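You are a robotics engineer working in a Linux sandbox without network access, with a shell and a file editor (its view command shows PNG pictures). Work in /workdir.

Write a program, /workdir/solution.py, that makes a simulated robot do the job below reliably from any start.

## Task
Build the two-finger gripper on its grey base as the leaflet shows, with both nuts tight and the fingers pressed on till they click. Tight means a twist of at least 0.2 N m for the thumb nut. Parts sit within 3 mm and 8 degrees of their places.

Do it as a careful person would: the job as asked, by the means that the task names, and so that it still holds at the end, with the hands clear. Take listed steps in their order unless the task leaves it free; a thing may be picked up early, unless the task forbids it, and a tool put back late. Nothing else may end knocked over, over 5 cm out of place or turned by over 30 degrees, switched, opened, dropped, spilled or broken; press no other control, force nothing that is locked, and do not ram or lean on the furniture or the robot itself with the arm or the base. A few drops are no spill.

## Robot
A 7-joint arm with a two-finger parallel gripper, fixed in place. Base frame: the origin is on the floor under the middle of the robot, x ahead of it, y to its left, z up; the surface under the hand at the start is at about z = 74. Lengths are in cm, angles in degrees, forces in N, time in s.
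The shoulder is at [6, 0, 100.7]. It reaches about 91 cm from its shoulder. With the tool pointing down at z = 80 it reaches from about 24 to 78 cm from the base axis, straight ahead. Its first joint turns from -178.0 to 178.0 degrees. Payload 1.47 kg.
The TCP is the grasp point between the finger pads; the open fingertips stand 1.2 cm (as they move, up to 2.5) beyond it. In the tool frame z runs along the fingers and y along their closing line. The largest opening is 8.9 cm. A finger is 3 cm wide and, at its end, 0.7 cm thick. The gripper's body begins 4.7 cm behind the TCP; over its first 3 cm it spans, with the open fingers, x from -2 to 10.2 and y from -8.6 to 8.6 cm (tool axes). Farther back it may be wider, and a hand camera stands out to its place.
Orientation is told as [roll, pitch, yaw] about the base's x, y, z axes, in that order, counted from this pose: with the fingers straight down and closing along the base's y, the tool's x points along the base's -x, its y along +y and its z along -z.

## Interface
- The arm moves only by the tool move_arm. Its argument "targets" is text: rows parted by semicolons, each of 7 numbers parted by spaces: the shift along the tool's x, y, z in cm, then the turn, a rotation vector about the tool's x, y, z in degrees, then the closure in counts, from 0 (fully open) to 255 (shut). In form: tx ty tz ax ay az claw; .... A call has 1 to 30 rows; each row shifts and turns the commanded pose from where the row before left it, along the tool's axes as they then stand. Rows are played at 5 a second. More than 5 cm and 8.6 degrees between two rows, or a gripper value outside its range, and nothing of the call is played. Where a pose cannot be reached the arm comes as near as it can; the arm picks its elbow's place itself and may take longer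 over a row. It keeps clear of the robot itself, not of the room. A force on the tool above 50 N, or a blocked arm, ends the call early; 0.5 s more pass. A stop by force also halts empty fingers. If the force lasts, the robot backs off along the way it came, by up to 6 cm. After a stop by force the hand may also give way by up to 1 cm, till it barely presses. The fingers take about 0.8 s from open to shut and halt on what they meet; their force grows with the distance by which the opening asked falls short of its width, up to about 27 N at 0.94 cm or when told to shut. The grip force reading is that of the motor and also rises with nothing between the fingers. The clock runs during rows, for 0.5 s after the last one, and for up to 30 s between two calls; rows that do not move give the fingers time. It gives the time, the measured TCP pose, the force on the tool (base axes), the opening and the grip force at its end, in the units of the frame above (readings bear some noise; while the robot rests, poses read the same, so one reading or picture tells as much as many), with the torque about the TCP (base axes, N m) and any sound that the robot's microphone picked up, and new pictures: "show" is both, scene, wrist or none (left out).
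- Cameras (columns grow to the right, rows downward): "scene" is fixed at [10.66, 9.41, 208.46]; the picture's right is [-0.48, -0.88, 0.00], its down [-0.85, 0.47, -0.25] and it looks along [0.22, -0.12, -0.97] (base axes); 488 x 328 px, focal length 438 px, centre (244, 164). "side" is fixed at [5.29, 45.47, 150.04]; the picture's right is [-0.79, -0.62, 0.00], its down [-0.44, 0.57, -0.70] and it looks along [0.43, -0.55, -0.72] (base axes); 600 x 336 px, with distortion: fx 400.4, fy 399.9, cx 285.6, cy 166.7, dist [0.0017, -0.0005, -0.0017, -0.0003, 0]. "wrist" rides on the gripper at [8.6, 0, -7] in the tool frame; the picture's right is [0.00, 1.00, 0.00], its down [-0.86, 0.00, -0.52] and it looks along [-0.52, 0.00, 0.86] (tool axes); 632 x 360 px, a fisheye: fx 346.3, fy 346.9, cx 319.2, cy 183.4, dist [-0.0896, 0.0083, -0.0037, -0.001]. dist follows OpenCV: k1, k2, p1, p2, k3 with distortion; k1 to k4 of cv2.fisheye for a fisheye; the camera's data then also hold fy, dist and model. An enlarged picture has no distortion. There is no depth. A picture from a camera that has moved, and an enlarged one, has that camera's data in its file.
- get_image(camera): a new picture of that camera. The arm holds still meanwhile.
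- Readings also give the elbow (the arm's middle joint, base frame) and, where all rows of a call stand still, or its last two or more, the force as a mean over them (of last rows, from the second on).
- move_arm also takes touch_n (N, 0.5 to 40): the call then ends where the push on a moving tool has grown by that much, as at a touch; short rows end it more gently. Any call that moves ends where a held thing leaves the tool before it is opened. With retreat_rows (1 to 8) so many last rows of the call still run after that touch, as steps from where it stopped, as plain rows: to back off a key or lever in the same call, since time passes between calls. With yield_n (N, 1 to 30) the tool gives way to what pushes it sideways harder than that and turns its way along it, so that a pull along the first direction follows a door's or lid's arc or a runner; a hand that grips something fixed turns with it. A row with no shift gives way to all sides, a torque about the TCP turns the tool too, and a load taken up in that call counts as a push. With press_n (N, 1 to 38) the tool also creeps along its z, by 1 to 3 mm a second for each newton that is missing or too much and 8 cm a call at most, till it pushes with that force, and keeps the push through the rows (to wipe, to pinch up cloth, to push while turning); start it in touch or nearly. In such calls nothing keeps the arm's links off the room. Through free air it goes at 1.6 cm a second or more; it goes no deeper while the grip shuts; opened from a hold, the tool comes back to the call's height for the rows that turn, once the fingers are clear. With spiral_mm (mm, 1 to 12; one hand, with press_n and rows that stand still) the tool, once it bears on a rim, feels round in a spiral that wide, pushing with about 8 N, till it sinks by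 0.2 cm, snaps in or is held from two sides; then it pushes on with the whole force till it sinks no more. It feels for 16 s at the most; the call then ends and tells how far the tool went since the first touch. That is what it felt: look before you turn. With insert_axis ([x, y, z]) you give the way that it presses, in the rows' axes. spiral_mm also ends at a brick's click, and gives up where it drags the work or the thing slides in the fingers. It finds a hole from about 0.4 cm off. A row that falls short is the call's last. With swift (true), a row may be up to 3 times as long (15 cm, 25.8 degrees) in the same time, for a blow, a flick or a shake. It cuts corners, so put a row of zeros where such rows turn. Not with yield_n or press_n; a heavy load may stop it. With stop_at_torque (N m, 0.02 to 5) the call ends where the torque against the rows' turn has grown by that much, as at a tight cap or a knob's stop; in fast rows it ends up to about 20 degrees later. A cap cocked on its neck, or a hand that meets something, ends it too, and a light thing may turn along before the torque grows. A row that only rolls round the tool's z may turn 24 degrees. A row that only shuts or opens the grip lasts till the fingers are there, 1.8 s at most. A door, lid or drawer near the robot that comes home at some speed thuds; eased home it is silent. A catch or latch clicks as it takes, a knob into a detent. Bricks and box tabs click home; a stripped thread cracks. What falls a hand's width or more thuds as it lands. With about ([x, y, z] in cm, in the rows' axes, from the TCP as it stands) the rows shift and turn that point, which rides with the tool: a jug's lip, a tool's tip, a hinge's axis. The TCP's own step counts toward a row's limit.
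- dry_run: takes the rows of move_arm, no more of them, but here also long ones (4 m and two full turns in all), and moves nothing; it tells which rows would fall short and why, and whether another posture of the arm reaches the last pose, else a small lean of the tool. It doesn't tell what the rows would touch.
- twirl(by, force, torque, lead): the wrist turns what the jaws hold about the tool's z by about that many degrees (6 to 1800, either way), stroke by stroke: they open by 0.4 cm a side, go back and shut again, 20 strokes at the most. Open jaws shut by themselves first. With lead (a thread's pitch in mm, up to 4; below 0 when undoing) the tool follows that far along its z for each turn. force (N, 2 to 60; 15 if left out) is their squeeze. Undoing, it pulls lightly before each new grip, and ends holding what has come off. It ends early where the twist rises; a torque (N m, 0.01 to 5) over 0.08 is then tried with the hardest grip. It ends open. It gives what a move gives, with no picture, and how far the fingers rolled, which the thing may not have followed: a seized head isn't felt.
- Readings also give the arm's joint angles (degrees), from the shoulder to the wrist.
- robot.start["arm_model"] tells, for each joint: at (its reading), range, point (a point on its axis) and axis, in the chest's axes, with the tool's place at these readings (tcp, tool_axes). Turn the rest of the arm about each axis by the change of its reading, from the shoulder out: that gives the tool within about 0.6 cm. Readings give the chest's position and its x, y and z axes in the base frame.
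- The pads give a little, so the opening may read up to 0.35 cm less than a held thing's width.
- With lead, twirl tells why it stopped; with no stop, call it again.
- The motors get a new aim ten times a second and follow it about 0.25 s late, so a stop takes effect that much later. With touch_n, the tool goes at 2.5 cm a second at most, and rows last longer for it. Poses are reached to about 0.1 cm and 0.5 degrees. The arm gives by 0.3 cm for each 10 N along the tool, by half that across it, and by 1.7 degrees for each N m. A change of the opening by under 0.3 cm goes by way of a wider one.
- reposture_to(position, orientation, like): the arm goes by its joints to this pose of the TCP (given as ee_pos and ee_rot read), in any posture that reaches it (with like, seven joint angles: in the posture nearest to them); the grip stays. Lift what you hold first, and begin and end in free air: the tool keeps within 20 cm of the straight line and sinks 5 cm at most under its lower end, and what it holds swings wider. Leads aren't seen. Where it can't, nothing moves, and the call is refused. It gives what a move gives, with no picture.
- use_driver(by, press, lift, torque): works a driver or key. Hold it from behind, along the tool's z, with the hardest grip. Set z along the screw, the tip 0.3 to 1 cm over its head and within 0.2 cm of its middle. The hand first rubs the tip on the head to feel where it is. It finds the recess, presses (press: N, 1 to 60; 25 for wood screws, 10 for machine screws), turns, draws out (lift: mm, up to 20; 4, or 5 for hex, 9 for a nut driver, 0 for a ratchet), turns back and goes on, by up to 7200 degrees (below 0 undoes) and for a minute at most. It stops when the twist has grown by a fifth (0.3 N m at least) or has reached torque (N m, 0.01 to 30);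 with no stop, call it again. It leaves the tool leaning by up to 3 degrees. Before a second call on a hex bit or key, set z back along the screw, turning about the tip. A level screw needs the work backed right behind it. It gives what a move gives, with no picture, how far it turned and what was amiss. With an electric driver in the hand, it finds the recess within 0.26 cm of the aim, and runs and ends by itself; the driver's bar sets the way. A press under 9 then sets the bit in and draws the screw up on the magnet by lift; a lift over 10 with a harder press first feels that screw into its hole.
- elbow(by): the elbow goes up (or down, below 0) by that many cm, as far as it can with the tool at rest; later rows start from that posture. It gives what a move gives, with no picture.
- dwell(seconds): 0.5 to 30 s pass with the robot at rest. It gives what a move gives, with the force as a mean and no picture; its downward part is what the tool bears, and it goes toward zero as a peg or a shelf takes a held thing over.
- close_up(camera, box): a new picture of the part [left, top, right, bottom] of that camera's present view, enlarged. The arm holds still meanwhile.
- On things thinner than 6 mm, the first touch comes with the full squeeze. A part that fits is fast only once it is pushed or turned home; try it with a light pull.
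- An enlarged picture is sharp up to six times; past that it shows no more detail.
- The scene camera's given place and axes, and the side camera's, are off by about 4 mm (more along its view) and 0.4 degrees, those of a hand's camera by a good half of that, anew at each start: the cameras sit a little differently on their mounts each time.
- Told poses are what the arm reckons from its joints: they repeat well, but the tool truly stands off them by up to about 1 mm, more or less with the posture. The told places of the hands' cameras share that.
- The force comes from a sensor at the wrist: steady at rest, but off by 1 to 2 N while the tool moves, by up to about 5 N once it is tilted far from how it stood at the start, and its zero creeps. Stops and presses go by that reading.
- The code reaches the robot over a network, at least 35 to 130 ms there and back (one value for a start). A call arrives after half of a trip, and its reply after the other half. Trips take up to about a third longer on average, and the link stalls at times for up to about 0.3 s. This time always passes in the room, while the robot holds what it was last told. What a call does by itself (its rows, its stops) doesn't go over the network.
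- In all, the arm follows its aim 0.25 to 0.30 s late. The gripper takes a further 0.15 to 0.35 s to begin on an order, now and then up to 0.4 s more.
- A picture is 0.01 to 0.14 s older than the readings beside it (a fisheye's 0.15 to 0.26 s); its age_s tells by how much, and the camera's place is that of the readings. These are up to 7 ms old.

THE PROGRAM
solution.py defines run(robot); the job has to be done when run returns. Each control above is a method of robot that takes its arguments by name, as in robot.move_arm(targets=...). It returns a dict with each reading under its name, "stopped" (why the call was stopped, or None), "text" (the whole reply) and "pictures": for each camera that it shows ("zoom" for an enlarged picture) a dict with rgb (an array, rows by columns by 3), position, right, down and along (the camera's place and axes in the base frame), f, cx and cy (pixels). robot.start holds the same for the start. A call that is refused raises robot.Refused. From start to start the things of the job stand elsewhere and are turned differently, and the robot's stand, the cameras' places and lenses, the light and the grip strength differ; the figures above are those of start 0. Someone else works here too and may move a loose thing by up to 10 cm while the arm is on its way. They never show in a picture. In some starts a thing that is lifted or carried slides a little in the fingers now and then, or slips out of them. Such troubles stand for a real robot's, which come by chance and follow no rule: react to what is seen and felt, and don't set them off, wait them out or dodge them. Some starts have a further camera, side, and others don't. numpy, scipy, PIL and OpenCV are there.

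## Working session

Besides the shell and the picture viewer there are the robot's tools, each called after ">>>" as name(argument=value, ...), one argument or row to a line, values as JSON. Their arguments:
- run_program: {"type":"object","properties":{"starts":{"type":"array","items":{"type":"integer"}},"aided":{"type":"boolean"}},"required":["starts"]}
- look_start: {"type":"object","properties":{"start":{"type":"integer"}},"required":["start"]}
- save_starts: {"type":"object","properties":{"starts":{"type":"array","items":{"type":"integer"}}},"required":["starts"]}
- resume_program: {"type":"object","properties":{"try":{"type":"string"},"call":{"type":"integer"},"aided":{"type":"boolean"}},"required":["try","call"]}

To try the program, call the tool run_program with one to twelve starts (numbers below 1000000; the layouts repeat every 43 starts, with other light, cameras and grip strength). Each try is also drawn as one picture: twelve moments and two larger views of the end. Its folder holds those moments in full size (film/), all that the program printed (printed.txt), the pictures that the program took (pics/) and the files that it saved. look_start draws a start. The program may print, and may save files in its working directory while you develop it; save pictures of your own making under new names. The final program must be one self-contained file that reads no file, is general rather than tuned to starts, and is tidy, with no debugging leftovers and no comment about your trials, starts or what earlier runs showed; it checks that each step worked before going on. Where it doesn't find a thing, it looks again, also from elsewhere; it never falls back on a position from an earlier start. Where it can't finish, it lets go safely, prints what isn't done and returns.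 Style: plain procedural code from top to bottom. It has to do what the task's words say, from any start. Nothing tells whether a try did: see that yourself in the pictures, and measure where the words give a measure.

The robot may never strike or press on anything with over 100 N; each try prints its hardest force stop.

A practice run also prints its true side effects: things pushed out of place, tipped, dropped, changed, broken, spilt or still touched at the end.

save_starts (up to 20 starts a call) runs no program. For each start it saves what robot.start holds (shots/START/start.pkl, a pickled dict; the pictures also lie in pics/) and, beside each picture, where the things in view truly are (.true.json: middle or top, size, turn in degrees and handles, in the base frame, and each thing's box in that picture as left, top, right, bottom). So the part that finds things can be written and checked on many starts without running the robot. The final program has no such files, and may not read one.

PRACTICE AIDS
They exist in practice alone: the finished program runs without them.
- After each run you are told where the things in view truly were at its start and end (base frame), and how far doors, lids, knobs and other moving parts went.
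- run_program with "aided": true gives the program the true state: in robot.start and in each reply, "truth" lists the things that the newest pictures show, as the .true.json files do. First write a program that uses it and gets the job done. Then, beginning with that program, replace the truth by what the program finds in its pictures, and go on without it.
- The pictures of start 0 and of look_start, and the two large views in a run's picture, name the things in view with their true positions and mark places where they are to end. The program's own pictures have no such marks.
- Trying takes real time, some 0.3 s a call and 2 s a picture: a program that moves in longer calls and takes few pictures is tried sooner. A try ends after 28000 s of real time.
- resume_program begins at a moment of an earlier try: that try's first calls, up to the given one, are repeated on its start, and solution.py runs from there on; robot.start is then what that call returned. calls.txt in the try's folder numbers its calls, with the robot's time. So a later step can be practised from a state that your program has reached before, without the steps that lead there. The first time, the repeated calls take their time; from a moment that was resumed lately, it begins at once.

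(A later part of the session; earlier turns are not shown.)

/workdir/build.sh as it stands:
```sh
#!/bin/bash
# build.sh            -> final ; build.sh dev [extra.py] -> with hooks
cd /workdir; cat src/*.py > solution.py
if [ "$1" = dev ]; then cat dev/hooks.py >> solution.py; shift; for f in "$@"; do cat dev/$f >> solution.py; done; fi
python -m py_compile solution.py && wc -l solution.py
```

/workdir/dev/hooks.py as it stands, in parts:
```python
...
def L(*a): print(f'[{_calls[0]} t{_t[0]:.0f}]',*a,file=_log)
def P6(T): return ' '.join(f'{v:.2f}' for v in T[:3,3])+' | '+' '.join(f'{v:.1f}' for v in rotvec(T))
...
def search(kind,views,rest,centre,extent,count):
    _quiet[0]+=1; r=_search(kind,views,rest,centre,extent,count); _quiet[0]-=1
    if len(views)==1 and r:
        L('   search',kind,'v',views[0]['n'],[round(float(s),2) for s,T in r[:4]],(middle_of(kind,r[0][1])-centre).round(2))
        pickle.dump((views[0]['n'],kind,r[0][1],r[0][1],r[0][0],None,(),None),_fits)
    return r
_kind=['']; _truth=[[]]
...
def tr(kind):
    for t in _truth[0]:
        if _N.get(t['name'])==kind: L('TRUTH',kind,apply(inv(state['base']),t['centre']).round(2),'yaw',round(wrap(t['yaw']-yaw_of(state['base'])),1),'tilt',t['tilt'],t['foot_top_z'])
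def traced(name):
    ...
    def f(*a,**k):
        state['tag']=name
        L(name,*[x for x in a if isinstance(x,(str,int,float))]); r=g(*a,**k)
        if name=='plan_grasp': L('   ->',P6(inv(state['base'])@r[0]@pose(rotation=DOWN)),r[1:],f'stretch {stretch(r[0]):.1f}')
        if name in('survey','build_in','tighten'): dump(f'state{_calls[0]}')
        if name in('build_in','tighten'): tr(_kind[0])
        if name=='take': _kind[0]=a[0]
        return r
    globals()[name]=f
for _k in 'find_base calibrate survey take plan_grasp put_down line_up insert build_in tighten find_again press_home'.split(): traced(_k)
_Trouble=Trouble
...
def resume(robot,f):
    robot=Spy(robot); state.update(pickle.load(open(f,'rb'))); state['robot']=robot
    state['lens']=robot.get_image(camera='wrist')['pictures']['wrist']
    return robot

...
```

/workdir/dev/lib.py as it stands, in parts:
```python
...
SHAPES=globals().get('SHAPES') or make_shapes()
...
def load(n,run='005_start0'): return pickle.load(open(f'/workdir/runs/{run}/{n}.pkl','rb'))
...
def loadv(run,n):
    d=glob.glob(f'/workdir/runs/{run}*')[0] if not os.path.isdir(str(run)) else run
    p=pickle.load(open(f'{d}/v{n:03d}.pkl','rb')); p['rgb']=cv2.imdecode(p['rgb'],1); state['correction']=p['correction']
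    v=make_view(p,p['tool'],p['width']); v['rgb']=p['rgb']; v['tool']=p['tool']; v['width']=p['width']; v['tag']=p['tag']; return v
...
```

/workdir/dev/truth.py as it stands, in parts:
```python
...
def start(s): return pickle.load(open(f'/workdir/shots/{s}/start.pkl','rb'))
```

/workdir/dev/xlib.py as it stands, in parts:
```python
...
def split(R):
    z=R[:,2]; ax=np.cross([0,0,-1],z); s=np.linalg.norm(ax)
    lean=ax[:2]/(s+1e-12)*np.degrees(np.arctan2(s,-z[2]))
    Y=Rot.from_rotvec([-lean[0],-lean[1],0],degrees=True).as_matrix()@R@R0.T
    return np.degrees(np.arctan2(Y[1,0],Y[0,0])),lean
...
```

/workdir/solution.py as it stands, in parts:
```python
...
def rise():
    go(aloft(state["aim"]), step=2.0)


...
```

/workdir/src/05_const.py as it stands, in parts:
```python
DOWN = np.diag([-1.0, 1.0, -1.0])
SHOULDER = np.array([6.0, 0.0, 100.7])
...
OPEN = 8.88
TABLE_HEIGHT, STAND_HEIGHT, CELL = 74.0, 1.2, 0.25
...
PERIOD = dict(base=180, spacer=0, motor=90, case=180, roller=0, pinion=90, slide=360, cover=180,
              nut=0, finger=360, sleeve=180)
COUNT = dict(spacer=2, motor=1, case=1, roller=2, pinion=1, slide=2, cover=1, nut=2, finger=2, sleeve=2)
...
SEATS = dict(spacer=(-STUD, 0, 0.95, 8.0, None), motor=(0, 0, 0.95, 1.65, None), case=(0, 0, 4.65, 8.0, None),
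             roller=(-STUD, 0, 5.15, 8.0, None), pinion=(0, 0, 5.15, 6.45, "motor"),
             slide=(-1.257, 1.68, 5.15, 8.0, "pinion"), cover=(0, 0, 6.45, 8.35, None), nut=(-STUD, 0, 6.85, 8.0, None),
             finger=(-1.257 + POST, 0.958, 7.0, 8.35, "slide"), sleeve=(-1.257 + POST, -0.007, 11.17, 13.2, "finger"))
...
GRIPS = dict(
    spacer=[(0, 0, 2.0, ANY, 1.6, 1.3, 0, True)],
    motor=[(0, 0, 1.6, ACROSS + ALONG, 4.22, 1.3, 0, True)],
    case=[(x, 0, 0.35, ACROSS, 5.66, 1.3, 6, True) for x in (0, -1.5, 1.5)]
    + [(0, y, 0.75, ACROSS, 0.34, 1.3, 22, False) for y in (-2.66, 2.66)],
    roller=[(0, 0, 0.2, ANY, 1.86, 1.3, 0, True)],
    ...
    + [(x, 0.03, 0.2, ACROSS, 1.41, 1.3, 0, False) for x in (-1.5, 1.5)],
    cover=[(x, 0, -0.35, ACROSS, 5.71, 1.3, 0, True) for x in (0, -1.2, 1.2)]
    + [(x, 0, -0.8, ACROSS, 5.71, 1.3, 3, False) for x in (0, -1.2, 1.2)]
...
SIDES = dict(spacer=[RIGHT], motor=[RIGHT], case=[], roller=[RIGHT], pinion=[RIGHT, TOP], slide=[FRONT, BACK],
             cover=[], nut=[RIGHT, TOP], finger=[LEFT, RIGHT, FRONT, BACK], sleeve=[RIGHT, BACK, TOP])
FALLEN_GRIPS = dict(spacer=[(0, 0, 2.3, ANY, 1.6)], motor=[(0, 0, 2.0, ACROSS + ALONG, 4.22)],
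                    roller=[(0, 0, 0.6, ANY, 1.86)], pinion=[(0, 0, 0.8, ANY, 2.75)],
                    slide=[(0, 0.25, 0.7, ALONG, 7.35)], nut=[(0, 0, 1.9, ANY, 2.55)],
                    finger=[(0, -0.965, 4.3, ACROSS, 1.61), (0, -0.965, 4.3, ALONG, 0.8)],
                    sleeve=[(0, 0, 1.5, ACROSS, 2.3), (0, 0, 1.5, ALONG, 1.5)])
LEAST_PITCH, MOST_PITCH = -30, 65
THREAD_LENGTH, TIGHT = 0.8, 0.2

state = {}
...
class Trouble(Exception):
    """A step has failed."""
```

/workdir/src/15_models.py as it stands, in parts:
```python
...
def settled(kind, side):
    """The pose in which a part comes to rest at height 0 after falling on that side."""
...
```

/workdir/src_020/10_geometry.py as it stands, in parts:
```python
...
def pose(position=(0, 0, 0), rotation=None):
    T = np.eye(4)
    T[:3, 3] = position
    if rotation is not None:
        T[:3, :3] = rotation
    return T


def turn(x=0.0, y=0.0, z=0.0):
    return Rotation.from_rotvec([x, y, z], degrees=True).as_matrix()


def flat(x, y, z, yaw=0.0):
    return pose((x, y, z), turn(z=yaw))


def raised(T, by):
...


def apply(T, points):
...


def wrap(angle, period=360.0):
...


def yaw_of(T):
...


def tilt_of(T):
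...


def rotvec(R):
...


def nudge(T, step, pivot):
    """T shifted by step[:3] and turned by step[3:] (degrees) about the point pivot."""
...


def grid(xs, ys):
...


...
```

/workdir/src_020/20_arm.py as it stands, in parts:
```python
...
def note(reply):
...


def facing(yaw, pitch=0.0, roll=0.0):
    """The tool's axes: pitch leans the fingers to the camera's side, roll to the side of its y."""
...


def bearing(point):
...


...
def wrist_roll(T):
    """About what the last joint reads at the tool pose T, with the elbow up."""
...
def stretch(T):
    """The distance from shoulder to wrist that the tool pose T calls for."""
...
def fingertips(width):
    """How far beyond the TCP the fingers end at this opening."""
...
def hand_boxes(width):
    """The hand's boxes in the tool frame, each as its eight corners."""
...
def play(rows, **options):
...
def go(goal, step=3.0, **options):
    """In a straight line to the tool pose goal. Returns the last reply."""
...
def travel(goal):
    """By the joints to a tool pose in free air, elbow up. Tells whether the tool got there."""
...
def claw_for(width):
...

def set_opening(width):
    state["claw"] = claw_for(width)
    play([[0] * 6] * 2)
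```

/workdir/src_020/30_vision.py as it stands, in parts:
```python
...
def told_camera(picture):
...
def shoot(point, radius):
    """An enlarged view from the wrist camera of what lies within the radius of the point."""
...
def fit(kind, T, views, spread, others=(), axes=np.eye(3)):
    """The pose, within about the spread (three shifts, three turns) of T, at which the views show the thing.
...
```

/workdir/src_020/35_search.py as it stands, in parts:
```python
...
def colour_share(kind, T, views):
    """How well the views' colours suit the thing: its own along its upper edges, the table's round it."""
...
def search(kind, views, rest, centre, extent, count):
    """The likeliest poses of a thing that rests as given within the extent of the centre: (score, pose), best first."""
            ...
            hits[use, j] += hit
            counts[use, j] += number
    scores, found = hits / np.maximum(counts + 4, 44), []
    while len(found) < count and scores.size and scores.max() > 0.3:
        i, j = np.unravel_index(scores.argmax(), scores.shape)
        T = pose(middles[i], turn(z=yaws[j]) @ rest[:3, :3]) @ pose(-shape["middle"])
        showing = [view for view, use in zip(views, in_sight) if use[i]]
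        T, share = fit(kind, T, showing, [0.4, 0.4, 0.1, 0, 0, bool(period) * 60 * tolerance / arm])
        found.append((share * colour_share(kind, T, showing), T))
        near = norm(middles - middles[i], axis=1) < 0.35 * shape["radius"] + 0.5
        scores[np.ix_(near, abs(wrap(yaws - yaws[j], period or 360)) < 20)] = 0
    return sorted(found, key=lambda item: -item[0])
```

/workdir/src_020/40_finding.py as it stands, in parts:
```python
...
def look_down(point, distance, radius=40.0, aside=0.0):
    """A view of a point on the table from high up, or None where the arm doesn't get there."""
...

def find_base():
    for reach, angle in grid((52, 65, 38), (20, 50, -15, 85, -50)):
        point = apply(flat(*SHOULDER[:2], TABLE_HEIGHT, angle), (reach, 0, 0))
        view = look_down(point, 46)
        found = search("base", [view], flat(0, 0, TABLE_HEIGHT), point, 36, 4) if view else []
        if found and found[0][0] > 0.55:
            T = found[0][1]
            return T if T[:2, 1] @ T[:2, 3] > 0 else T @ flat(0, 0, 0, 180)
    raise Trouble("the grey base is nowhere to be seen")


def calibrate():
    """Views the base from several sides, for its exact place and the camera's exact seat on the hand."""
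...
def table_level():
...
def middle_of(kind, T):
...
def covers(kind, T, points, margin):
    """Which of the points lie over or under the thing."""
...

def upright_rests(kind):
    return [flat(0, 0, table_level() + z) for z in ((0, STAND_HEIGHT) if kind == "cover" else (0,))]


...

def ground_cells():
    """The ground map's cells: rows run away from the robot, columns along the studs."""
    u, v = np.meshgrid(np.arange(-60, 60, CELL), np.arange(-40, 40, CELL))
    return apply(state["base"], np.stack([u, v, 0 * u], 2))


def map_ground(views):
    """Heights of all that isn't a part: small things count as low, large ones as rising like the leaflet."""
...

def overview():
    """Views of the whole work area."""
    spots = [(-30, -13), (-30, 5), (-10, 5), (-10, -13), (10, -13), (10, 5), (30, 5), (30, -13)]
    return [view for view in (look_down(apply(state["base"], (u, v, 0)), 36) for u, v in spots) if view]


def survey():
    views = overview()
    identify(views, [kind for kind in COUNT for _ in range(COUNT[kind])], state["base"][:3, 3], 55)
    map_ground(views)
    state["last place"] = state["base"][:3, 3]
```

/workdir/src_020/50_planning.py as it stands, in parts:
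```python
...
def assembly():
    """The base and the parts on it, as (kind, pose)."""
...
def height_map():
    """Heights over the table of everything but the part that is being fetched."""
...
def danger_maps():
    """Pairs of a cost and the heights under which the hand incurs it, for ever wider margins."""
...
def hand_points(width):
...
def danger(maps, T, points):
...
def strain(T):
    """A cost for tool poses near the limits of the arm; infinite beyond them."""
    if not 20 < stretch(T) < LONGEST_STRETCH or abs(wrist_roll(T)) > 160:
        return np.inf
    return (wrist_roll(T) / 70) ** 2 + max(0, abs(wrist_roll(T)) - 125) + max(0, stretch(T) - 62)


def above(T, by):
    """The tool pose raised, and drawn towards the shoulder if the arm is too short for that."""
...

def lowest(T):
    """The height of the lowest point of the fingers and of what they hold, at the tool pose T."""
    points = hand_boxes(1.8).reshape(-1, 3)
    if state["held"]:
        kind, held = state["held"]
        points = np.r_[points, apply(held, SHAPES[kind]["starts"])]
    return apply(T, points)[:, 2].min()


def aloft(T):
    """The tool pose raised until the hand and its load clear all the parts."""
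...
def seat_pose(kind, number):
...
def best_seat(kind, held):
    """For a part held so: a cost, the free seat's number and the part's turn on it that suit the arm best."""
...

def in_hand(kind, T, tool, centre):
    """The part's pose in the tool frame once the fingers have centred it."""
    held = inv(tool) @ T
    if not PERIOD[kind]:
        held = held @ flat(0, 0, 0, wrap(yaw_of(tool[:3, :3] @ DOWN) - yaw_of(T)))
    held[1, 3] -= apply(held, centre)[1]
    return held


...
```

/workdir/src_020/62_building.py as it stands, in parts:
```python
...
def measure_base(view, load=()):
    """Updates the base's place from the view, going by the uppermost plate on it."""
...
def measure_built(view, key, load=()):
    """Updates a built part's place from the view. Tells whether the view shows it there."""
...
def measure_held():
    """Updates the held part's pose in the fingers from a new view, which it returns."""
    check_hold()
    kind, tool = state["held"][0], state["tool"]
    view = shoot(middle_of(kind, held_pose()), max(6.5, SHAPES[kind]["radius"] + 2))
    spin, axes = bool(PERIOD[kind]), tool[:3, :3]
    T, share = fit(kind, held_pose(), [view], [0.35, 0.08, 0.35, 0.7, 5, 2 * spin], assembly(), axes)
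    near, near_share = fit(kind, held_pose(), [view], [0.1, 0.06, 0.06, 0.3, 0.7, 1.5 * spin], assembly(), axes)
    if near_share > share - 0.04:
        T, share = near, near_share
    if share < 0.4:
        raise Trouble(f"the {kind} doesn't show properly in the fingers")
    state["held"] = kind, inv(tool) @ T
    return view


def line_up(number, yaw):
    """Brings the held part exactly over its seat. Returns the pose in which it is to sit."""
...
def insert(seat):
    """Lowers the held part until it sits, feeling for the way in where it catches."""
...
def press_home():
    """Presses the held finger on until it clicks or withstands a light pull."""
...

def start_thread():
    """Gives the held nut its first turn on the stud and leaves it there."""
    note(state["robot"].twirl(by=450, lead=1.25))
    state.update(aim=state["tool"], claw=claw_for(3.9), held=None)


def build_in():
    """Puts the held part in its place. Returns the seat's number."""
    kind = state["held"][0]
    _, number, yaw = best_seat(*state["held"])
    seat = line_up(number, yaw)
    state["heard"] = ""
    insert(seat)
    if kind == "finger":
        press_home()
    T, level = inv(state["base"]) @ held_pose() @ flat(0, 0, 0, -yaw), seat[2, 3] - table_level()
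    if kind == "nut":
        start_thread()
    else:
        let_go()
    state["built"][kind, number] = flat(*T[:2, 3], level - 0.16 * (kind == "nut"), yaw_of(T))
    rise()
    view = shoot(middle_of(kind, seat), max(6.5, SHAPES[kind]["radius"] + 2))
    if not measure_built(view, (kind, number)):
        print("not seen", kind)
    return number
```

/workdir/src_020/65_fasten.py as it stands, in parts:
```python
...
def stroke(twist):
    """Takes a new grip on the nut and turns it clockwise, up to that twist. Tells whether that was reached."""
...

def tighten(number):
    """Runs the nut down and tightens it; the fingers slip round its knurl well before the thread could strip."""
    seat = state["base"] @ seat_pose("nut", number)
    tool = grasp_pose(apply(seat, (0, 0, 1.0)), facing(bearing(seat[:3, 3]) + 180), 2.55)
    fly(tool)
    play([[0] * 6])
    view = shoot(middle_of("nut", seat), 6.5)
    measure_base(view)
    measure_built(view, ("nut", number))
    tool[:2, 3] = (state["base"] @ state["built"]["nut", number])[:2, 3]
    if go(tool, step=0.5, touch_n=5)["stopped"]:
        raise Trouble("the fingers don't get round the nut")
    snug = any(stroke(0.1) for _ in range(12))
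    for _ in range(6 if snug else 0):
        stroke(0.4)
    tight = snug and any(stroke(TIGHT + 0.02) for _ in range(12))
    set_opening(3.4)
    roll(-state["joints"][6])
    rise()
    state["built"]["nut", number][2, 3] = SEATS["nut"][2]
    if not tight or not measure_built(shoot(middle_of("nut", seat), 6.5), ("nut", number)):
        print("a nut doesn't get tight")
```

```bash
cd /workdir; sed -i 's/cover=\[(x, 0, -0.35, ACROSS/cover=[(x, 0, -0.25, ACROSS/' src/05_const.py; python - <<'E'
p='src/50_planning.py'; s=open(p).read()
a=s.index('def in_hand(')
s=s[:a]+'''def in_hand(kind, T, tool, centre, across):
    """The part's pose in the tool frame once the fingers have squared and centred it."""
    held = inv(tool) @ T
    if not PERIOD[kind]:
        closing = held[1, :3]
        held = held @ flat(0, 0, 0, np.degrees(np.arctan2(closing[1], closing[0])) - 90)
        across = (0, 1, 0)
    skew = np.degrees(np.cross(held[:3, :3] @ across, (0, 1, 0)))
    held = nudge(held, np.r_[0, 0, 0, skew], apply(held, centre))
    held[1, 3] -= apply(held, centre)[1]
    return held


def grasp_pose(point, rotation, width):
    """The tool pose at which the fingers reach down to the point's height on either side of it."""
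    anchor = (-0.9 * np.clip(rotation[2, 0] / 0.25, -1, 1), 0, fingertips(width))
    T = pose(point - rotation @ anchor, rotation)
    ends = [apply(T, box)[:, 2].min() for box in hand_boxes(width)[:2]]
    return raised(T, max(point[2] - max(ends), table_level() + 0.1 - min(ends)))


def best_rest(kind, held):
    """The most upright way to set down a part that is held so: a cost, its pose in the hand, its rest, the pitch."""
    options = []
    for rest in table_rests(kind):
        for yaw in range(0, 360, PERIOD[kind] or 90):
            twin = held @ flat(0, 0, 0, yaw)
            up = twin[:3, :3] @ rest[2, :3]
            pitch = np.degrees(np.arctan2(up[0], -up[2]))
            possible = np.clip(pitch, LEAST_PITCH, MOST_PITCH)
            options.append((tilt_of(rest) + 4 * abs(pitch - possible) + 200 * abs(up[1]), twin, rest, possible))
    return min(options, key=lambda option: option[0])


def upright_grasps(kind, T):
    for x, y, z, yaws, width, spare, most_roll, final in GRIPS[kind]:
        point, rolls = apply(T, (x, y, z)), [roll for roll in ROLLS if abs(roll) <= most_roll]
        for yaw, (pitch, roll) in [(yaw, lean) for yaw in yaws for lean in grid(PITCHES, rolls)]:
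            tool = grasp_pose(point, T[:3, :3] @ facing(yaw, pitch, roll), width)
            grasp = dict(tool=tool, width=width, opening=min(OPEN, width + spare), centre=(x, y, z),
                         across=turn(z=yaw)[:, 1], final=final and not pitch and not roll)
            shallow = max(apply(tool, box)[:, 2].min() for box in hand_boxes(width)[:2]) - point[2]
            cost = 0.3 * pitch + abs(roll) + abs(x) * (kind in ("case", "cover")) + 60 * max(0, shallow - 0.4)
            if grasp["final"]:
                yield cost + best_seat(kind, in_hand(kind, T, tool, (x, y, z), grasp["across"]))[0], grasp
            else:
                yield cost + 50 + 5 * (not final), grasp


def fallen_grasps(kind, T):
    for x, y, z, yaws, width in FALLEN_GRIPS[kind]:
        point = apply(T, (x, y, z)) - (0, 0, 0.9)
        for yaw, pitch in grid(yaws, (LEAST_PITCH, -22, 0, 14, 30)):
            across = turn(z=yaw)[:, 1]
            way = T[:3, :3] @ across
            if abs(way[2]) < (0.35 if kind == "finger" else 0.14):
                tool = grasp_pose(point, facing(np.degrees(np.arctan2(way[1], way[0])) - 90, pitch), width)
                grasp = dict(tool=tool, width=width, opening=min(OPEN, width + 1.3), centre=(x, y, z),
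                             across=across, final=False)
                yield 0.7 * best_rest(kind, in_hand(kind, T, tool, (x, y, z), across))[0] + 0.05 * abs(pitch), grasp


def plan_grasp(kind, T):
    """The best way to take the part; "final" tells whether it can be built in from that grip."""
    grasps = upright_grasps(kind, T) if tilt_of(T) < 45 else fallen_grasps(kind, T)
    options = [(cost + strain(raised(grasp["tool"], 2)), grasp) for cost, grasp in grasps]
    maps, least, best = danger_maps(), np.inf, None
    for cost, grasp in sorted(options, key=lambda option: option[0]):
        if cost < least:
            cost += danger(maps, grasp["tool"], hand_points(grasp["opening"]))
        if cost < least:
            least, best = cost, grasp
    if not best:
        raise Trouble(f"the {kind} is out of reach")
    return best


def free_spots(near, room_needed):
    """Bare places on the table with their costs: roomy, within easy reach and close to the point near."""
    room = cv2.distanceTransform(np.uint8((height_map() == 0) & state["table"]), cv2.DIST_L2, 5)[::8, ::8] * CELL
    cells = ground_cells()[::8, ::8]
    reach = norm((cells - SHOULDER)[..., :2], axis=2)
    cost = (norm((cells - near)[..., :2], axis=2) + 15 * np.maximum(0, room_needed - room)
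            + 5 * np.maximum(0, abs(reach - 52) - 12)).ravel()
    return [(cost[i], cells.reshape(-1, 3)[i]) for i in np.argsort(cost)[:25]]


def plan_put_down():
    """The tool pose at which to set the held part down, and the pose in which it then rests."""
    kind = state["held"][0]
    _, held, rest, pitch = best_rest(*state["held"])
    roll = np.degrees(np.arcsin(held[1, :3] @ rest[2, :3]))
    sideways, middle = tilt_of(rest) > 1 or pitch > 45, middle_of(kind, held)
    maps, points, options = danger_maps(), hand_points(state["width"] + 1), []
    for cost, spot in free_spots(apply(state["tool"], middle), 12 if sideways else SHAPES[kind]["radius"] + 4.5):
        for aside in (-100, -75, 75, 100) if sideways else (-90, -45, 0, 45, 90):
            rotation = facing(bearing(spot) + 180 + aside, pitch, roll)
            tool = pose(spot - rotation @ middle, rotation)
            tool = raised(tool, table_level() - lowest(tool))
            options.append((cost + strain(tool) + danger(maps, tool, points), tool))
    tool = min(options, key=lambda option: option[0])[1]
    R = (tool @ held)[:3, :3] @ rest[:3, :3].T
    T = pose(rotation=turn(z=yaw_of(R))) @ rest
    return tool, pose(np.r_[(apply(tool, middle) - middle_of(kind, T))[:2], 0]) @ T
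'''
open(p,'w').write(s)
p='src/05_const.py'; s=open(p).read()
s=s.replace("LEAST_PITCH, MOST_PITCH = -30, 65\n","PITCHES, ROLLS = (0, 7, 14, 22, 30, 38), (0, -3, 3, -6, 6, -10, 10, -16, 16, -22, 22)\nLEAST_PITCH, MOST_PITCH = -30, 65\n")
open(p,'w').write(s)

p='src/40_finding.py'; s=open(p).read()
a=s.index('def upright_rests'); b=s.index('def ground_cells')
s=s[:a]+'''def table_rests(kind):
    """The ways in which the part can rest on the table, upright first."""
    if kind not in state["rests"]:
        rests = [np.eye(4)] + [settled(kind, side) for side in SIDES[kind]]
        state["rests"][kind] = [raised(rest, table_level()) for rest in rests]
    return state["rests"][kind]


def likely_rests(kind, fallen):
    stand = [flat(0, 0, table_level() + STAND_HEIGHT)] if kind == "cover" else []
    return table_rests(kind)[:None if fallen else 1] + stand


def count_loose(kind):
    return sum(thing[0] == kind for thing in state["loose"])


def count_built(kind):
    return sum(key[0] == kind for key in state["built"])


def count_lost(kind):
    return COUNT[kind] - count_loose(kind) - count_built(kind)


def identify(views, kinds, centre, extent, least_score=0.4, fallen=False):
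    """Adds to the loose things the lost parts of these kinds that the views show, the surest first."""
    found = [(score - 0.05 * (tilt_of(rest) > 1), kind, T) for kind in kinds for rest in likely_rests(kind, fallen)
             for score, T in search(kind, views, rest, centre, extent, 3 + 3 * COUNT[kind])]
    for score, kind, T in sorted(found, key=lambda item: -item[0]):
        taken = [("base", state["base"])] + state["loose"]
        if score > least_score and count_lost(kind) and not any(covers(*t, middle_of(kind, T), 0.3) for t in taken):
            state["loose"].append((kind, T))


'''+s[b:]
s=s.replace('''def overview():
    """Views of the whole work area."""''','''def overview(aside=0.0):
    """Views of the whole work area."""''')
s=s.replace('''    return [view for view in (look_down(apply(state["base"], (u, v, 0)), 36) for u, v in spots) if view]''',
'''    views = [look_down(apply(state["base"], (u, v, 0)), 36, aside=aside) for u, v in spots]
    return [view for view in views if view]''')
s=s.replace('''identify(views, [kind for kind in COUNT for _ in range(COUNT[kind])], state["base"][:3, 3], 55)''','''identify(views, COUNT, state["base"][:3, 3], 55)''')
open(p,'w').write(s)

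p='src/35_search.py'; s=open(p).read()
s=s.replace('''        found.append((share * colour_share(kind, T, showing), T))
''','''        if kind == "cover" and 0.2 < share < 0.65:
            aslant, better = fit(kind, T, showing, [0.4, 0.4, 0.5, 3, 8, 2], axes=T[:3, :3])
            T, share = (aslant, better) if better > share + 0.1 else (T, share)
        found.append((share * colour_share(kind, T, showing), T))
''')
open(p,'w').write(s)
E
cat > /tmp/t.py <<'E'
exec(open('/workdir/dev/lib.py').read())
st=pickle.load(open('/workdir/runs/020_start2/trouble213.pkl','rb')); state.update(st,rests={})
for ns in ((49,50),(51,52),(53,54)):
    vs=[loadv('020_start2',n) for n in ns]
    for rest in likely_rests('cover',True):
        for sc,T in search('cover',vs,rest,st['last place'],15,3)[:2]: print(ns,round(sc,2),middle_of('cover',T).round(2),round(tilt_of(T),1),round(yaw_of(T),1))
E
python /tmp/t.py
```

```text
(49, 50) 0.51 [72.38 47.64 74.28] 0.0 142.3
(49, 50) 0.25 [69.39 50.   74.13] 0.0 141.8
(49, 50) 0.44 [72.27 47.49 75.26] 0.0 142.2
(49, 50) 0.22 [75.2  45.18 75.39] 0.0 142.3
(51, 52) 0.65 [72.28 47.5  74.54] 0.0 142.2
(51, 52) 0.28 [69.34 49.82 74.46] 0.0 142.1
(51, 52) 0.58 [72.25 47.47 75.06] 0.0 142.4
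(51, 52) 0.26 [69.31 49.74 75.16] 0.0 142.0
(53, 54) 0.65 [72.27 47.52 74.5 ] 0.0 142.2
(53, 54) 0.28 [69.33 49.83 74.42] 0.0 142.1
(53, 54) 0.59 [72.24 47.48 75.02] 0.0 142.3
(53, 54) 0.26 [69.3  49.75 75.14] 0.0 142.0
```

```bash
cd /workdir; python - <<'E'
p='src/35_search.py'; s=open(p).read()
s=s.replace('0.2 < share < 0.65','share > 0.3').replace('[0.4, 0.4, 0.5, 3, 8, 2]','[0.3, 0.3, 0.4, 8, 3, 1]').replace('better > share + 0.1 else','better > share + 0.06 and tilt_of(aslant) > 2.5 else')
open(p,'w').write(s)
E
cat >> /tmp/t.py <<'E'
st=pickle.load(open('/workdir/runs/020_start4/trouble207.pkl','rb')); state.update(st,rests={})
for ns in ((47,48),(50,51),(49,)):
    vs=[loadv('020_start4',n) for n in ns]
    for rest in likely_rests('cover',True):
        for sc,T in search('cover',vs,rest,st['last place'],15,3)[:1]: print(ns,round(sc,2),middle_of('cover',T).round(2),round(tilt_of(T),1),round(yaw_of(T),1))
E
python /tmp/t.py
```

```text
(49, 50) 0.67 [72.25 47.48 74.78] 7.6 142.1
(49, 50) 0.25 [69.39 50.   74.13] 0.0 141.8
(49, 50) 0.67 [72.25 47.48 74.82] 7.7 142.1
(49, 50) 0.22 [75.2  45.18 75.39] 0.0 142.3
(51, 52) 0.65 [72.28 47.5  74.54] 0.0 142.2
(51, 52) 0.28 [69.34 49.82 74.46] 0.0 142.1
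(51, 52) 0.58 [72.25 47.47 75.06] 0.0 142.4
(51, 52) 0.26 [69.31 49.74 75.16] 0.0 142.0
(53, 54) 0.65 [72.27 47.52 74.5 ] 0.0 142.2
(53, 54) 0.28 [69.33 49.83 74.42] 0.0 142.1
(53, 54) 0.59 [72.24 47.48 75.02] 0.0 142.3
(53, 54) 0.26 [69.31 49.75 75.14] 0.0 142.0
(47, 48) 0.92 [72.43 12.58 74.19] 0.0 89.0
(47, 48) 0.86 [72.41 12.58 74.49] 0.0 89.0
(50, 51) 0.91 [72.38 12.57 74.21] 0.0 88.9
(50, 51) 0.86 [72.38 12.57 74.52] 0.0 88.9
(49,) 0.78 [72.38 12.63 74.11] 0.0 89.0
(49,) 0.29 [72.23 13.04 75.5 ] 0.0 89.1
```

```bash
cd /workdir; cat > src/60_handling.py <<'E'
# ---------------------------------------------------------------- handling the parts

def rise():
    go(aloft(backed_off(state["aim"], 1.5)), step=2.0)


def fly(goal):
    """Up, and over all the parts to above the tool pose goal."""
    if lowest(state["aim"]) < lowest(aloft(state["aim"])) - 0.3:
        rise()
    check_hold()
    stops = [aloft(goal)]
    if goal[:3, 2] @ state["aim"][:3, 2] < 0.7:
        stops = [above(aloft(state["aim"]), 6), above(aloft(goal), 6)] + stops
    for stop in stops:
        arrived = travel(stop)
        check_hold()
        if not arrived:
            raise Trouble("the arm doesn't get there")


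def check_hold():
    if state["held"] and state["width"] < 0.5 * state["grip width"]:
        kind = state["held"][0]
        state.update({"last place": middle_of(kind, held_pose()), "held": None})
        raise Trouble(f"the {kind} has slipped out of the fingers")


def held_pose():
    return state["tool"] @ state["held"][1]


def view_of(kind, T, margin=2.0):
    return shoot(middle_of(kind, T), max(margin + 4.5, SHAPES[kind]["radius"] + margin))


def look_closely(kind, T):
    """The part's exact pose, seen from where the hand is."""
    middle = middle_of(kind, T)
    view = shoot(middle, SHAPES[kind]["radius"] + 2.5)
    rest = min(likely_rests(kind, True), key=lambda rest: norm(rest[2, :3] - T[2, :3]) + abs(rest[2, 3] - T[2, 3]))
    if norm(rest[2, :3] - T[2, :3]) < 0.04 and abs(rest[2, 3] - T[2, 3]) < 0.6:
        score, T = (search(kind, [view], rest, middle, 1.5, 4) + [(0, T)])[0]
    else:
        T, score = fit(kind, T, [view], [0.15, 0.15, 0.1, 2, 2, 2], assembly())
    if score < 0.42:
        raise Trouble(f"the {kind} is no longer where it was")
    return T


def reach_for(kind, T, grasp):
    """Lowers the open fingers round the part and makes sure that it is still between them."""
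    tool, top = grasp["tool"], apply(T, SHAPES[kind]["starts"])[:, 2].max()
    set_opening(grasp["opening"])
    if (go(backed_off(tool, max(1.0, top + 1.0 - lowest(tool))), step=1.0, touch_n=6)["stopped"]
            or go(tool, step=0.3, touch_n=5)["stopped"]):
        raise Trouble(f"the fingers meet something on the way to the {kind}")
    if fit(kind, T, [view_of(kind, T)], [0.15, 0.15, 0.1, 0.5, 0.5, 1.5], assembly())[1] < 0.3:
        raise Trouble(f"the {kind} is no longer where it was")
    if top < table_level() + 0.7 and go(raised(tool, -0.7), step=0.07, touch_n=2)["stopped"]:
        level = state["tool"][2, 3] + fingertips(grasp["width"]) - fingertips(state["width"]) + 0.02
        go(raised(tool, level - tool[2, 3]), step=0.1)


def take(kind, T):
    """Picks the part up. Tells whether it is held so that it can be built in."""
    grasp = plan_grasp(kind, T)
    for _ in range(2):
        planned = grasp["tool"]
        fly(planned)
        set_opening(max(grasp["opening"], 3.0))
        T = look_closely(kind, T)
        grasp = plan_grasp(kind, T)
        if norm(rotvec(inv(planned) @ grasp["tool"])) < 25:
            break
    else:
        fly(grasp["tool"])
    reach_for(kind, T, grasp)
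    if kind == "cover":
        set_opening(grasp["width"] - 0.2)
    set_opening(0)
    if not -0.5 < state["width"] - grasp["width"] < 0.3 or state["width"] < 0.03:
        set_opening(grasp["opening"])
        raise Trouble(f"the fingers don't close properly on the {kind}")
    held = in_hand(kind, T, state["tool"], grasp["centre"], grasp["across"])
    state.update({"held": (kind, held), "grip width": state["width"]})
    return grasp["final"]


def let_go():
    set_opening(state["width"] + (1.0 if state["width"] > 0.5 else 0.4))
    state["held"] = None


def put_down():
    """Sets the held part down on a free spot of the table, as upright as the grip allows."""
    kind = state["held"][0]
    tool, T = plan_put_down()
    fly(tool)
    if not go(raised(tool, 1.5), step=1.0, touch_n=5)["stopped"]:
        go(raised(tool, -0.4), step=0.15, touch_n=3)
    check_hold()
    let_go()
    state["loose"].append((kind, T))
    rise()


E
python - <<'E'
p='src/50_planning.py'; s=open(p).read()
s=s.replace('''def lowest(T):''','''def backed_off(T, by):
    """The tool pose raised within the plane of its pads."""
    way = np.array([0, 0, 1.0]) - T[2, 1] * T[:3, 1]
    return above(pose(by * way / way[2]) @ T, 0)


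def lowest(T):''')
open(p,'w').write(s)
p='src/20_arm.py'; s=open(p).read()
s=s.replace('''def set_opening(width):
    state["claw"] = claw_for(width)
    play([[0] * 6] * 2)
''','''def set_opening(width):
    if claw_for(width) != state["claw"]:
        state["claw"] = claw_for(width)
        play([[0] * 6] * 2)
''')
open(p,'w').write(s)
E
cat src/20_arm.py | tail -12
```

```text
def claw_for(width):
    return int(np.clip(round((OPEN - width) / 0.035), 0, 255))


def set_opening(width):
    if claw_for(width) != state["claw"]:
        state["claw"] = claw_for(width)
        play([[0] * 6] * 2)
```

```bash
cd /workdir; python - <<'E'
p='src/20_arm.py'; s=open(p).read()
s=s.replace('''    if claw_for(width) != state["claw"]:
        state["claw"] = claw_for(width)
        play([[0] * 6] * 2)
''','''    state["claw"] = claw_for(width)
    play([[0] * 6] * 2)
''')
open(p,'w').write(s)
p='src/60_handling.py'; s=open(p).read()
s=s.replace('go(aloft(backed_off(state["aim"], 1.5)), step=2.0)','go(aloft(state["aim"]), step=2.0)')
s=s.replace('''    set_opening(grasp["opening"])
    if (go(backed_off''','''    if state["claw"] != claw_for(grasp["opening"]):
        set_opening(grasp["opening"])
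    if (go(backed_off''')
s=s.replace('set_opening(max(grasp["opening"], 3.0))','set_opening(grasp["opening"])')
open(p,'w').write(s)

p='src/62_building.py'; s=open(p).read()
s=s.replace('''def held_pose():
    return state["tool"] @ state["held"][1]


''','')
s=s.replace('''view = shoot(middle_of(kind, held_pose()), max(6.5, SHAPES[kind]["radius"] + 2))''','view = view_of(kind, held_pose())')
a=s.index('def start_thread')
s=s[:a]+'''def start_thread():
    """Gives the held nut its first turn on the stud and leaves it there."""
    note(state["robot"].twirl(by=450, lead=1.25))
    state.update(aim=state["tool"], claw=claw_for(3.9), held=None)


def seat_error(kind, number, T):
    """The shift and turn that would bring a part from the pose T, in the base's frame, exactly to its seat."""
    seat = seat_pose(kind, number)
    yaw = wrap(yaw_of(seat) - yaw_of(T), PERIOD[kind]) if PERIOD[kind] else 0
    return np.r_[middle_of(kind, seat) - middle_of(kind, T), 0, 0, yaw]


def sits_well(kind, number, T):
    error = seat_error(kind, number, T)
    return norm(error[:3]) < 0.3 and abs(error[5]) < 7 and tilt_of(T) < 4


def take_up_play(kind, number):
    """Eases a seated part that is still in the fingers to the middle of its slide's play."""
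    view = view_of(kind, held_pose())
    measure_base(view)
    if measure_built(view, (kind, number)):
        T, base = state["built"][kind, number], state["base"]
        error = seat_error(kind, number, T) * (1, 1, 0, 0, 0, 1)
        if norm(error[:2]) > 0.07 or abs(error[5]) > 1.5:
            eased = nudge(T, error, middle_of(kind, T))
            go(base @ eased @ inv(base @ T) @ state["aim"], step=0.05, touch_n=3)
            state["built"][kind, number] = eased


def inspect_seat(kind, number):
    """The pose in the base's frame of a part that is on or over the seat, seen from several sides; None if none is."""
    seat = state["base"] @ seat_pose(kind, number)
    views = look_round(middle_of(kind, seat), 26, SHAPES[kind]["radius"] + 5)
    spread = [0.15, 0.15, 0.2, 1.5, 1.5, 3 * bool(PERIOD[kind])]
    heights = np.arange(0, min(2.5, SEATS[kind][3] - SEATS[kind][2]) + 0.3, 0.5)
    T, share = max((fit(kind, raised(seat, by), views, spread, assembly()) for by in heights), key=lambda f: f[1])
    return inv(state["base"]) @ T if share > 0.48 else None


def confirm(kind, number):
    """Makes sure that the part which the fingers have just left sits in its place."""
    rise()
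    view = view_of(kind, state["base"] @ state["built"][kind, number])
    measure_base(view)
    if measure_built(view, (kind, number)) and sits_well(kind, number, state["built"][kind, number]):
        return
    del state["built"][kind, number]
    T = inspect_seat(kind, number)
    if T is None:
        raise Trouble(f"the {kind} doesn't show on its seat")
    if kind not in ("nut", "finger") and not sits_well(kind, number, T):
        state["loose"].append((kind, state["base"] @ T))
        raise Trouble(f"the {kind} doesn't sit right")
    state["built"][kind, number] = T


def build_in():
    """Puts the held part in its place."""
    kind = state["held"][0]
    _, number, yaw = best_seat(*state["held"])
    seat = line_up(number, yaw)
    state.update({"heard": "", "last place": seat[:3, 3]})
    insert(seat)
    if kind == "finger":
        press_home()
    T = inv(state["base"]) @ held_pose() @ flat(0, 0, 0, -yaw)
    state["built"][kind, number] = flat(*T[:2, 3], seat[2, 3] - table_level() - 0.16 * (kind == "nut"), yaw_of(T))
    if kind == "nut":
        start_thread()
        rise()
        return
    if kind in ("finger", "sleeve"):
        take_up_play(kind, number)
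    let_go()
    confirm(kind, number)


'''
open(p,'w').write(s)

p='src/40_finding.py'; s=open(p).read()
s=s.replace('''def find_base():''','''def look_round(point, distance, radius):
    views = [look_down(point, distance, radius, aside) for aside in (-55, 0, 55)]
    return [view for view in views if view]


def find_base():''')
a=s.index('def survey')
s=s[:a]+'''def survey():
    views = []
    for aside in (0, 40):
        lost = [kind for kind in COUNT if count_lost(kind)]
        if lost:
            views += overview(aside)
            identify(views, lost, state["base"][:3, 3], 55)
    map_ground(views)
    state["last place"] = state["base"][:3, 3]


'''
open(p,'w').write(s)

p='src/65_fasten.py'; s=open(p).read()
a=s.index('def tighten')
s=s[:a]+'''def tighten(number):
    """Runs the nut down and tightens it; the fingers slip round its knurl well before the thread could strip."""
    seat = state["base"] @ seat_pose("nut", number)
    tool = grasp_pose(apply(seat, (0, 0, 1.0)), facing(bearing(seat[:3, 3]) + 180), 2.55)
    fly(tool)
    set_opening(3.9)
    view = view_of("nut", seat)
    measure_base(view)
    measure_built(view, ("nut", number))
    tool[:2, 3] = (state["base"] @ state["built"]["nut", number])[:2, 3]
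    if go(tool, step=0.5, touch_n=5)["stopped"]:
        raise Trouble("the fingers don't get round the nut")
    snug = any(stroke(0.1) for _ in range(11))
    for _ in range(6 if snug else 0):
        stroke(0.4)
    tight = snug and any(stroke(TIGHT + 0.02) for _ in range(12))
    set_opening(3.4)
    roll(-state["joints"][6])
    state["built"]["nut", number][2, 3] = SEATS["nut"][2]
    confirm("nut", number)
    T = state["built"]["nut", number]
    if not snug and T[2, 3] > SEATS["nut"][2] + 0.85 * THREAD_LENGTH:
        state["loose"].append(("nut", state["base"] @ state["built"].pop(("nut", number))))
        raise Trouble("the nut's thread hasn't caught")
    if not tight or not sits_well("nut", number, T):
        raise Trouble("the nut isn't tight")
    state["tight"].add(number)


'''
open(p,'w').write(s)
E
cat > src/70_run.py <<'E'
# ---------------------------------------------------------------- the job

def search_seats(kind):
    """Looks whether a lost part has fallen onto its own seat."""
    for number in range(COUNT[kind]):
        T = inspect_seat(kind, number) if count_lost(kind) and (kind, number) not in state["built"] else None
        if T is not None and sits_well(kind, number, T) and kind not in ("nut", "finger"):
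            state["built"][kind, number] = T
        elif T is not None:
            state["loose"].append((kind, state["base"] @ T))


def find_again(kind):
    """Looks for a lost part: round where it was last, on its seat, then all over the work area from two sides."""
    set_opening(OPEN)
    near = np.r_[state["last place"][:2], table_level()]
    identify(look_round(near, 32, 40), [kind], near, 16, 0.52, fallen=True)
    if norm(near - state["base"][:3, 3]) < 10:
        search_seats(kind)
    views = []
    for aside, least_score in ((0, 0.52), (-40, 0.4)):
        if count_lost(kind):
            views += overview(aside)
            identify(views, [kind], state["base"][:3, 3], 55, least_score, fallen=True)
    if count_lost(kind):
        raise Trouble(f"a {kind} is nowhere to be seen")


def loose_nuts():
    return [number for kind, number in state["built"] if kind == "nut" and number not in state["tight"]]


def next_move(kind):
    """Does the next thing that brings a part of this kind nearer to being built in."""
    if state["held"]:
        put_down()
    elif loose_nuts():
        tighten(loose_nuts()[0])
    else:
        things = [thing for thing in state["loose"] if thing[0] == kind]
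        thing = min(things, key=lambda thing: norm(thing[1][:2, 3] - state["last place"][:2]))
        state["loose"] = [other for other in state["loose"] if other is not thing]
        state["last place"] = middle_of(*thing)
        if take(*thing):
            build_in()
        else:
            put_down()


def install(kind):
    """Builds in the parts of this kind, starting afresh from what is seen whenever a step fails."""
    for _ in range(8 + 4 * COUNT[kind]):
        if count_lost(kind) > bool(state["held"]):
            find_again(kind)
        if count_built(kind) == COUNT[kind] and not loose_nuts():
            return
        try:
            next_move(kind)
        except Trouble as trouble:
            print(f"Trying again: {trouble}.")
            rise()
    raise Trouble(f"a {kind} can't be built in")


def final_check():
    """Looks at the finished gripper from several sides for the parts that show on top."""
    views = look_round(apply(state["base"], (0, 0, 9)), 27, 10)
    for view in views:
        measure_base(view)
    for kind, number in [key for key in state["built"] if key[0] in ("cover", "nut", "finger", "sleeve")]:
        T = state["base"] @ state["built"][kind, number]
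        others = [thing for thing in assembly() if not np.allclose(thing[1], T)]
        T, share = fit(kind, T, views, [0.1, 0.1, 0.1, 0.5, 0.5, 1.5 * bool(PERIOD[kind])], others)
        if share < 0.35 or not sits_well(kind, number, inv(state["base"]) @ T):
            raise Trouble(f"a {kind} doesn't show in its place")


def withdraw():
    """Sets down what is still in the fingers and takes the hand clear."""
    try:
        if state["held"]:
            put_down()
    except Trouble:
        if state["held"]:
            go(raised(state["aim"], table_level() - lowest(state["aim"])), step=0.5, touch_n=3)
            let_go()
    go(above(state["aim"], 10))


def run(robot):
    note(robot.start)
    lens = robot.start["pictures"]["wrist"]
    state.update(robot=robot, claw=0, aim=state["tool"], lens=lens, mount=inv(state["tool"]) @ told_camera(lens),
                 correction=np.eye(4), rests={}, loose=[], built={}, tight=set(), held=None)
    try:
        state["base"] = find_base()
        calibrate()
        survey()
        for kind in SEATS:
            install(kind)
        final_check()
        print("The gripper is built.")
    except (Trouble, robot.Refused) as trouble:
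        missing = [kind for kind in SEATS if count_built(kind) < COUNT[kind]] + ["tightening"] * len(loose_nuts()[:1])
        print(f"Stopped: {trouble}. Not done: {', '.join(missing) or 'the last check'}.")
    withdraw()
E
python - <<'E'
p='/workdir/dev/hooks.py'; s=open(p).read()
s=s.replace("""L('   ->',P6(inv(state['base'])@r[0]@pose(rotation=DOWN)),r[1:],f'stretch {stretch(r[0]):.1f}')""","""L('   ->',P6(inv(state['base'])@r['tool']@pose(rotation=DOWN)),r['width'],np.round(r['centre'],1),r['final'],f"lean {180-tilt_of(r['tool']):.0f} stretch {stretch(r['tool']):.1f} danger {danger(danger_maps(),r['tool'],hand_points(r['opening'])):.0f}")
        if name=='plan_put_down': L('   ->',P6(inv(state['base'])@r[0]@pose(rotation=DOWN)),f"lean {180-tilt_of(r[0]):.0f} part tilt {tilt_of(r[1]):.0f} danger {danger(danger_maps(),r[0],hand_points(state['width']+1)):.0f}")
        if name=='inspect_seat': L('   ->',None if r is None else P6(r))
        if name=='final_check':
            for k in 'cover nut finger sleeve'.split(): tr(k)""")
s=s.replace("if name in('build_in','tighten'): tr(_kind[0])","if name in('build_in','tighten','find_again'): tr(_kind[0])")
s=s.replace("find_again press_home'","find_again press_home plan_put_down inspect_seat take_up_play confirm final_check reach_for'")
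s=s.replace("if len(views)==1 and r:","if len(views)>1 and r and extent: L('   search',kind,f'tilt {tilt_of(rest):.0f}',len(views),'views',[round(float(s),2) for s,T in r[:4]],apply(inv(state['base']),middle_of(kind,r[0][1])).round(1))\n    if len(views)==1 and r:")
s=s.replace("state['robot']=robot\n","state['robot']=robot; state.setdefault('rests',{}); state.setdefault('tight',set())\n")
open(p,'w').write(s)
E
cat > dev/t4.py <<'E'
exec(open('/workdir/dev/lib.py').read())
for d in sorted(glob.glob('/workdir/runs/020_start*')):
    f=min(glob.glob(d+'/state*.pkl'),key=lambda f:int(f.split('state')[-1][:-4]))
    st=pickle.load(open(f,'rb')); state.update(st,built={},held=None,rests={})
    out=[]; t0=time.time()
    for th in st['loose']:
        state['loose']=[o for o in st['loose'] if o is not th]
        try:
            g=plan_grasp(*th); tool=g['tool']; dg=danger(danger_maps(),tool,hand_points(g['opening']))
            if not g['final'] or dg>30:
                o=f"{th[0]}{'' if g['final'] else '!'} w{g['width']} p{np.degrees(np.arcsin(tool[2,0])):.0f} r{np.degrees(np.arcsin(tool[2,1])):.0f} q{wrist_roll(tool):.0f} s{stretch(tool):.1f} d{dg:.0f}"
                state.update(tool=tool,width=g['width'],held=(th[0],in_hand(*th,tool,g['centre'],g['across'])))
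                t,T=plan_put_down(); state['held']=None
                out.append(o+f" -> {apply(inv(state['base']),T[:3,3]).round(0)} lean {180-tilt_of(t):.0f} {tilt_of(t@in_hand(*th,tool,g['centre'],g['across'])):.1f}")
        except Trouble as e: out.append(str(e))
    print(d[-6:],round(time.time()-t0,1),' | '.join(out))
E
python dev/t4.py
```

```text
start0 1.6 sleeve w1.5 p0 r0 q25 s22.0 d31 -> [-20.  -2.   0.] lean 0 0.0 | slide! w1.41 p0 r0 q9 s20.1 d0 -> [ 18. -14.   0.] lean 0 0.0
start1 1.4 
start2 1.5 cover! w0.385 p0 r-6 q72 s63.1 d0 -> [18. -2.  0.] lean 0 0.0 | motor! w4.22 p30 r0 q15 s60.8 d0 -> [18. -4.  0.] lean 30 0.0
start4 1.5 cover! w0.385 p0 r0 q-77 s63.2 d0 -> [ 42. -10.   0.] lean 0 0.0 | sleeve w2.3 p0 r0 q64 s31.4 d36 -> [  4. -12.   0.] lean 0 0.0
start5 1.4 sleeve! w1.5 p7 r0 q-16 s25.9 d13 -> [-16. -14.   0.] lean 7 0.0
start6 1.6 cover! w0.385 p0 r0 q87 s60.7 d2 -> [ 44. -10.   0.] lean 0 0.0 | roller! w1.86 p22 r0 q11 s61.1 d0 -> [-28.  -4.   0.] lean 22 0.0 | spacer! w1.6 p14 r0 q-45 s62.3 d0 -> [-26.  -4.   0.] lean 14 0.0
start7 1.9 roller! w1.86 p22 r0 q-7 s44.8 d40 -> [14. -6.  0.] lean 22 0.0
start8 1.6 cover w5.71 p0 r0 q82 s60.3 d34 -> [ 44. -12.   0.] lean 0 0.0 | nut! w2.55 p22 r0 q-5 s63.1 d0 -> [-32.  -6.   0.] lean 22 0.0 | motor! w4.22 p7 r0 q10 s61.4 d3 -> [ 20. -10.   0.] lean 7 0.0
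```

```bash
cd /workdir; python - <<'E'
p='src/50_planning.py'; s=open(p).read()
s=s.replace("if not 20 < stretch(T)","if not 16 < stretch(T)")
s=s.replace("+ max(0, stretch(T) - 62)","+ max(0, abs(stretch(T) - 41) - 21)")
open(p,'w').write(s)
E
./build.sh dev; python -m pyflakes solution.py 2>/dev/null | head
```

```text
1508 solution.py
```

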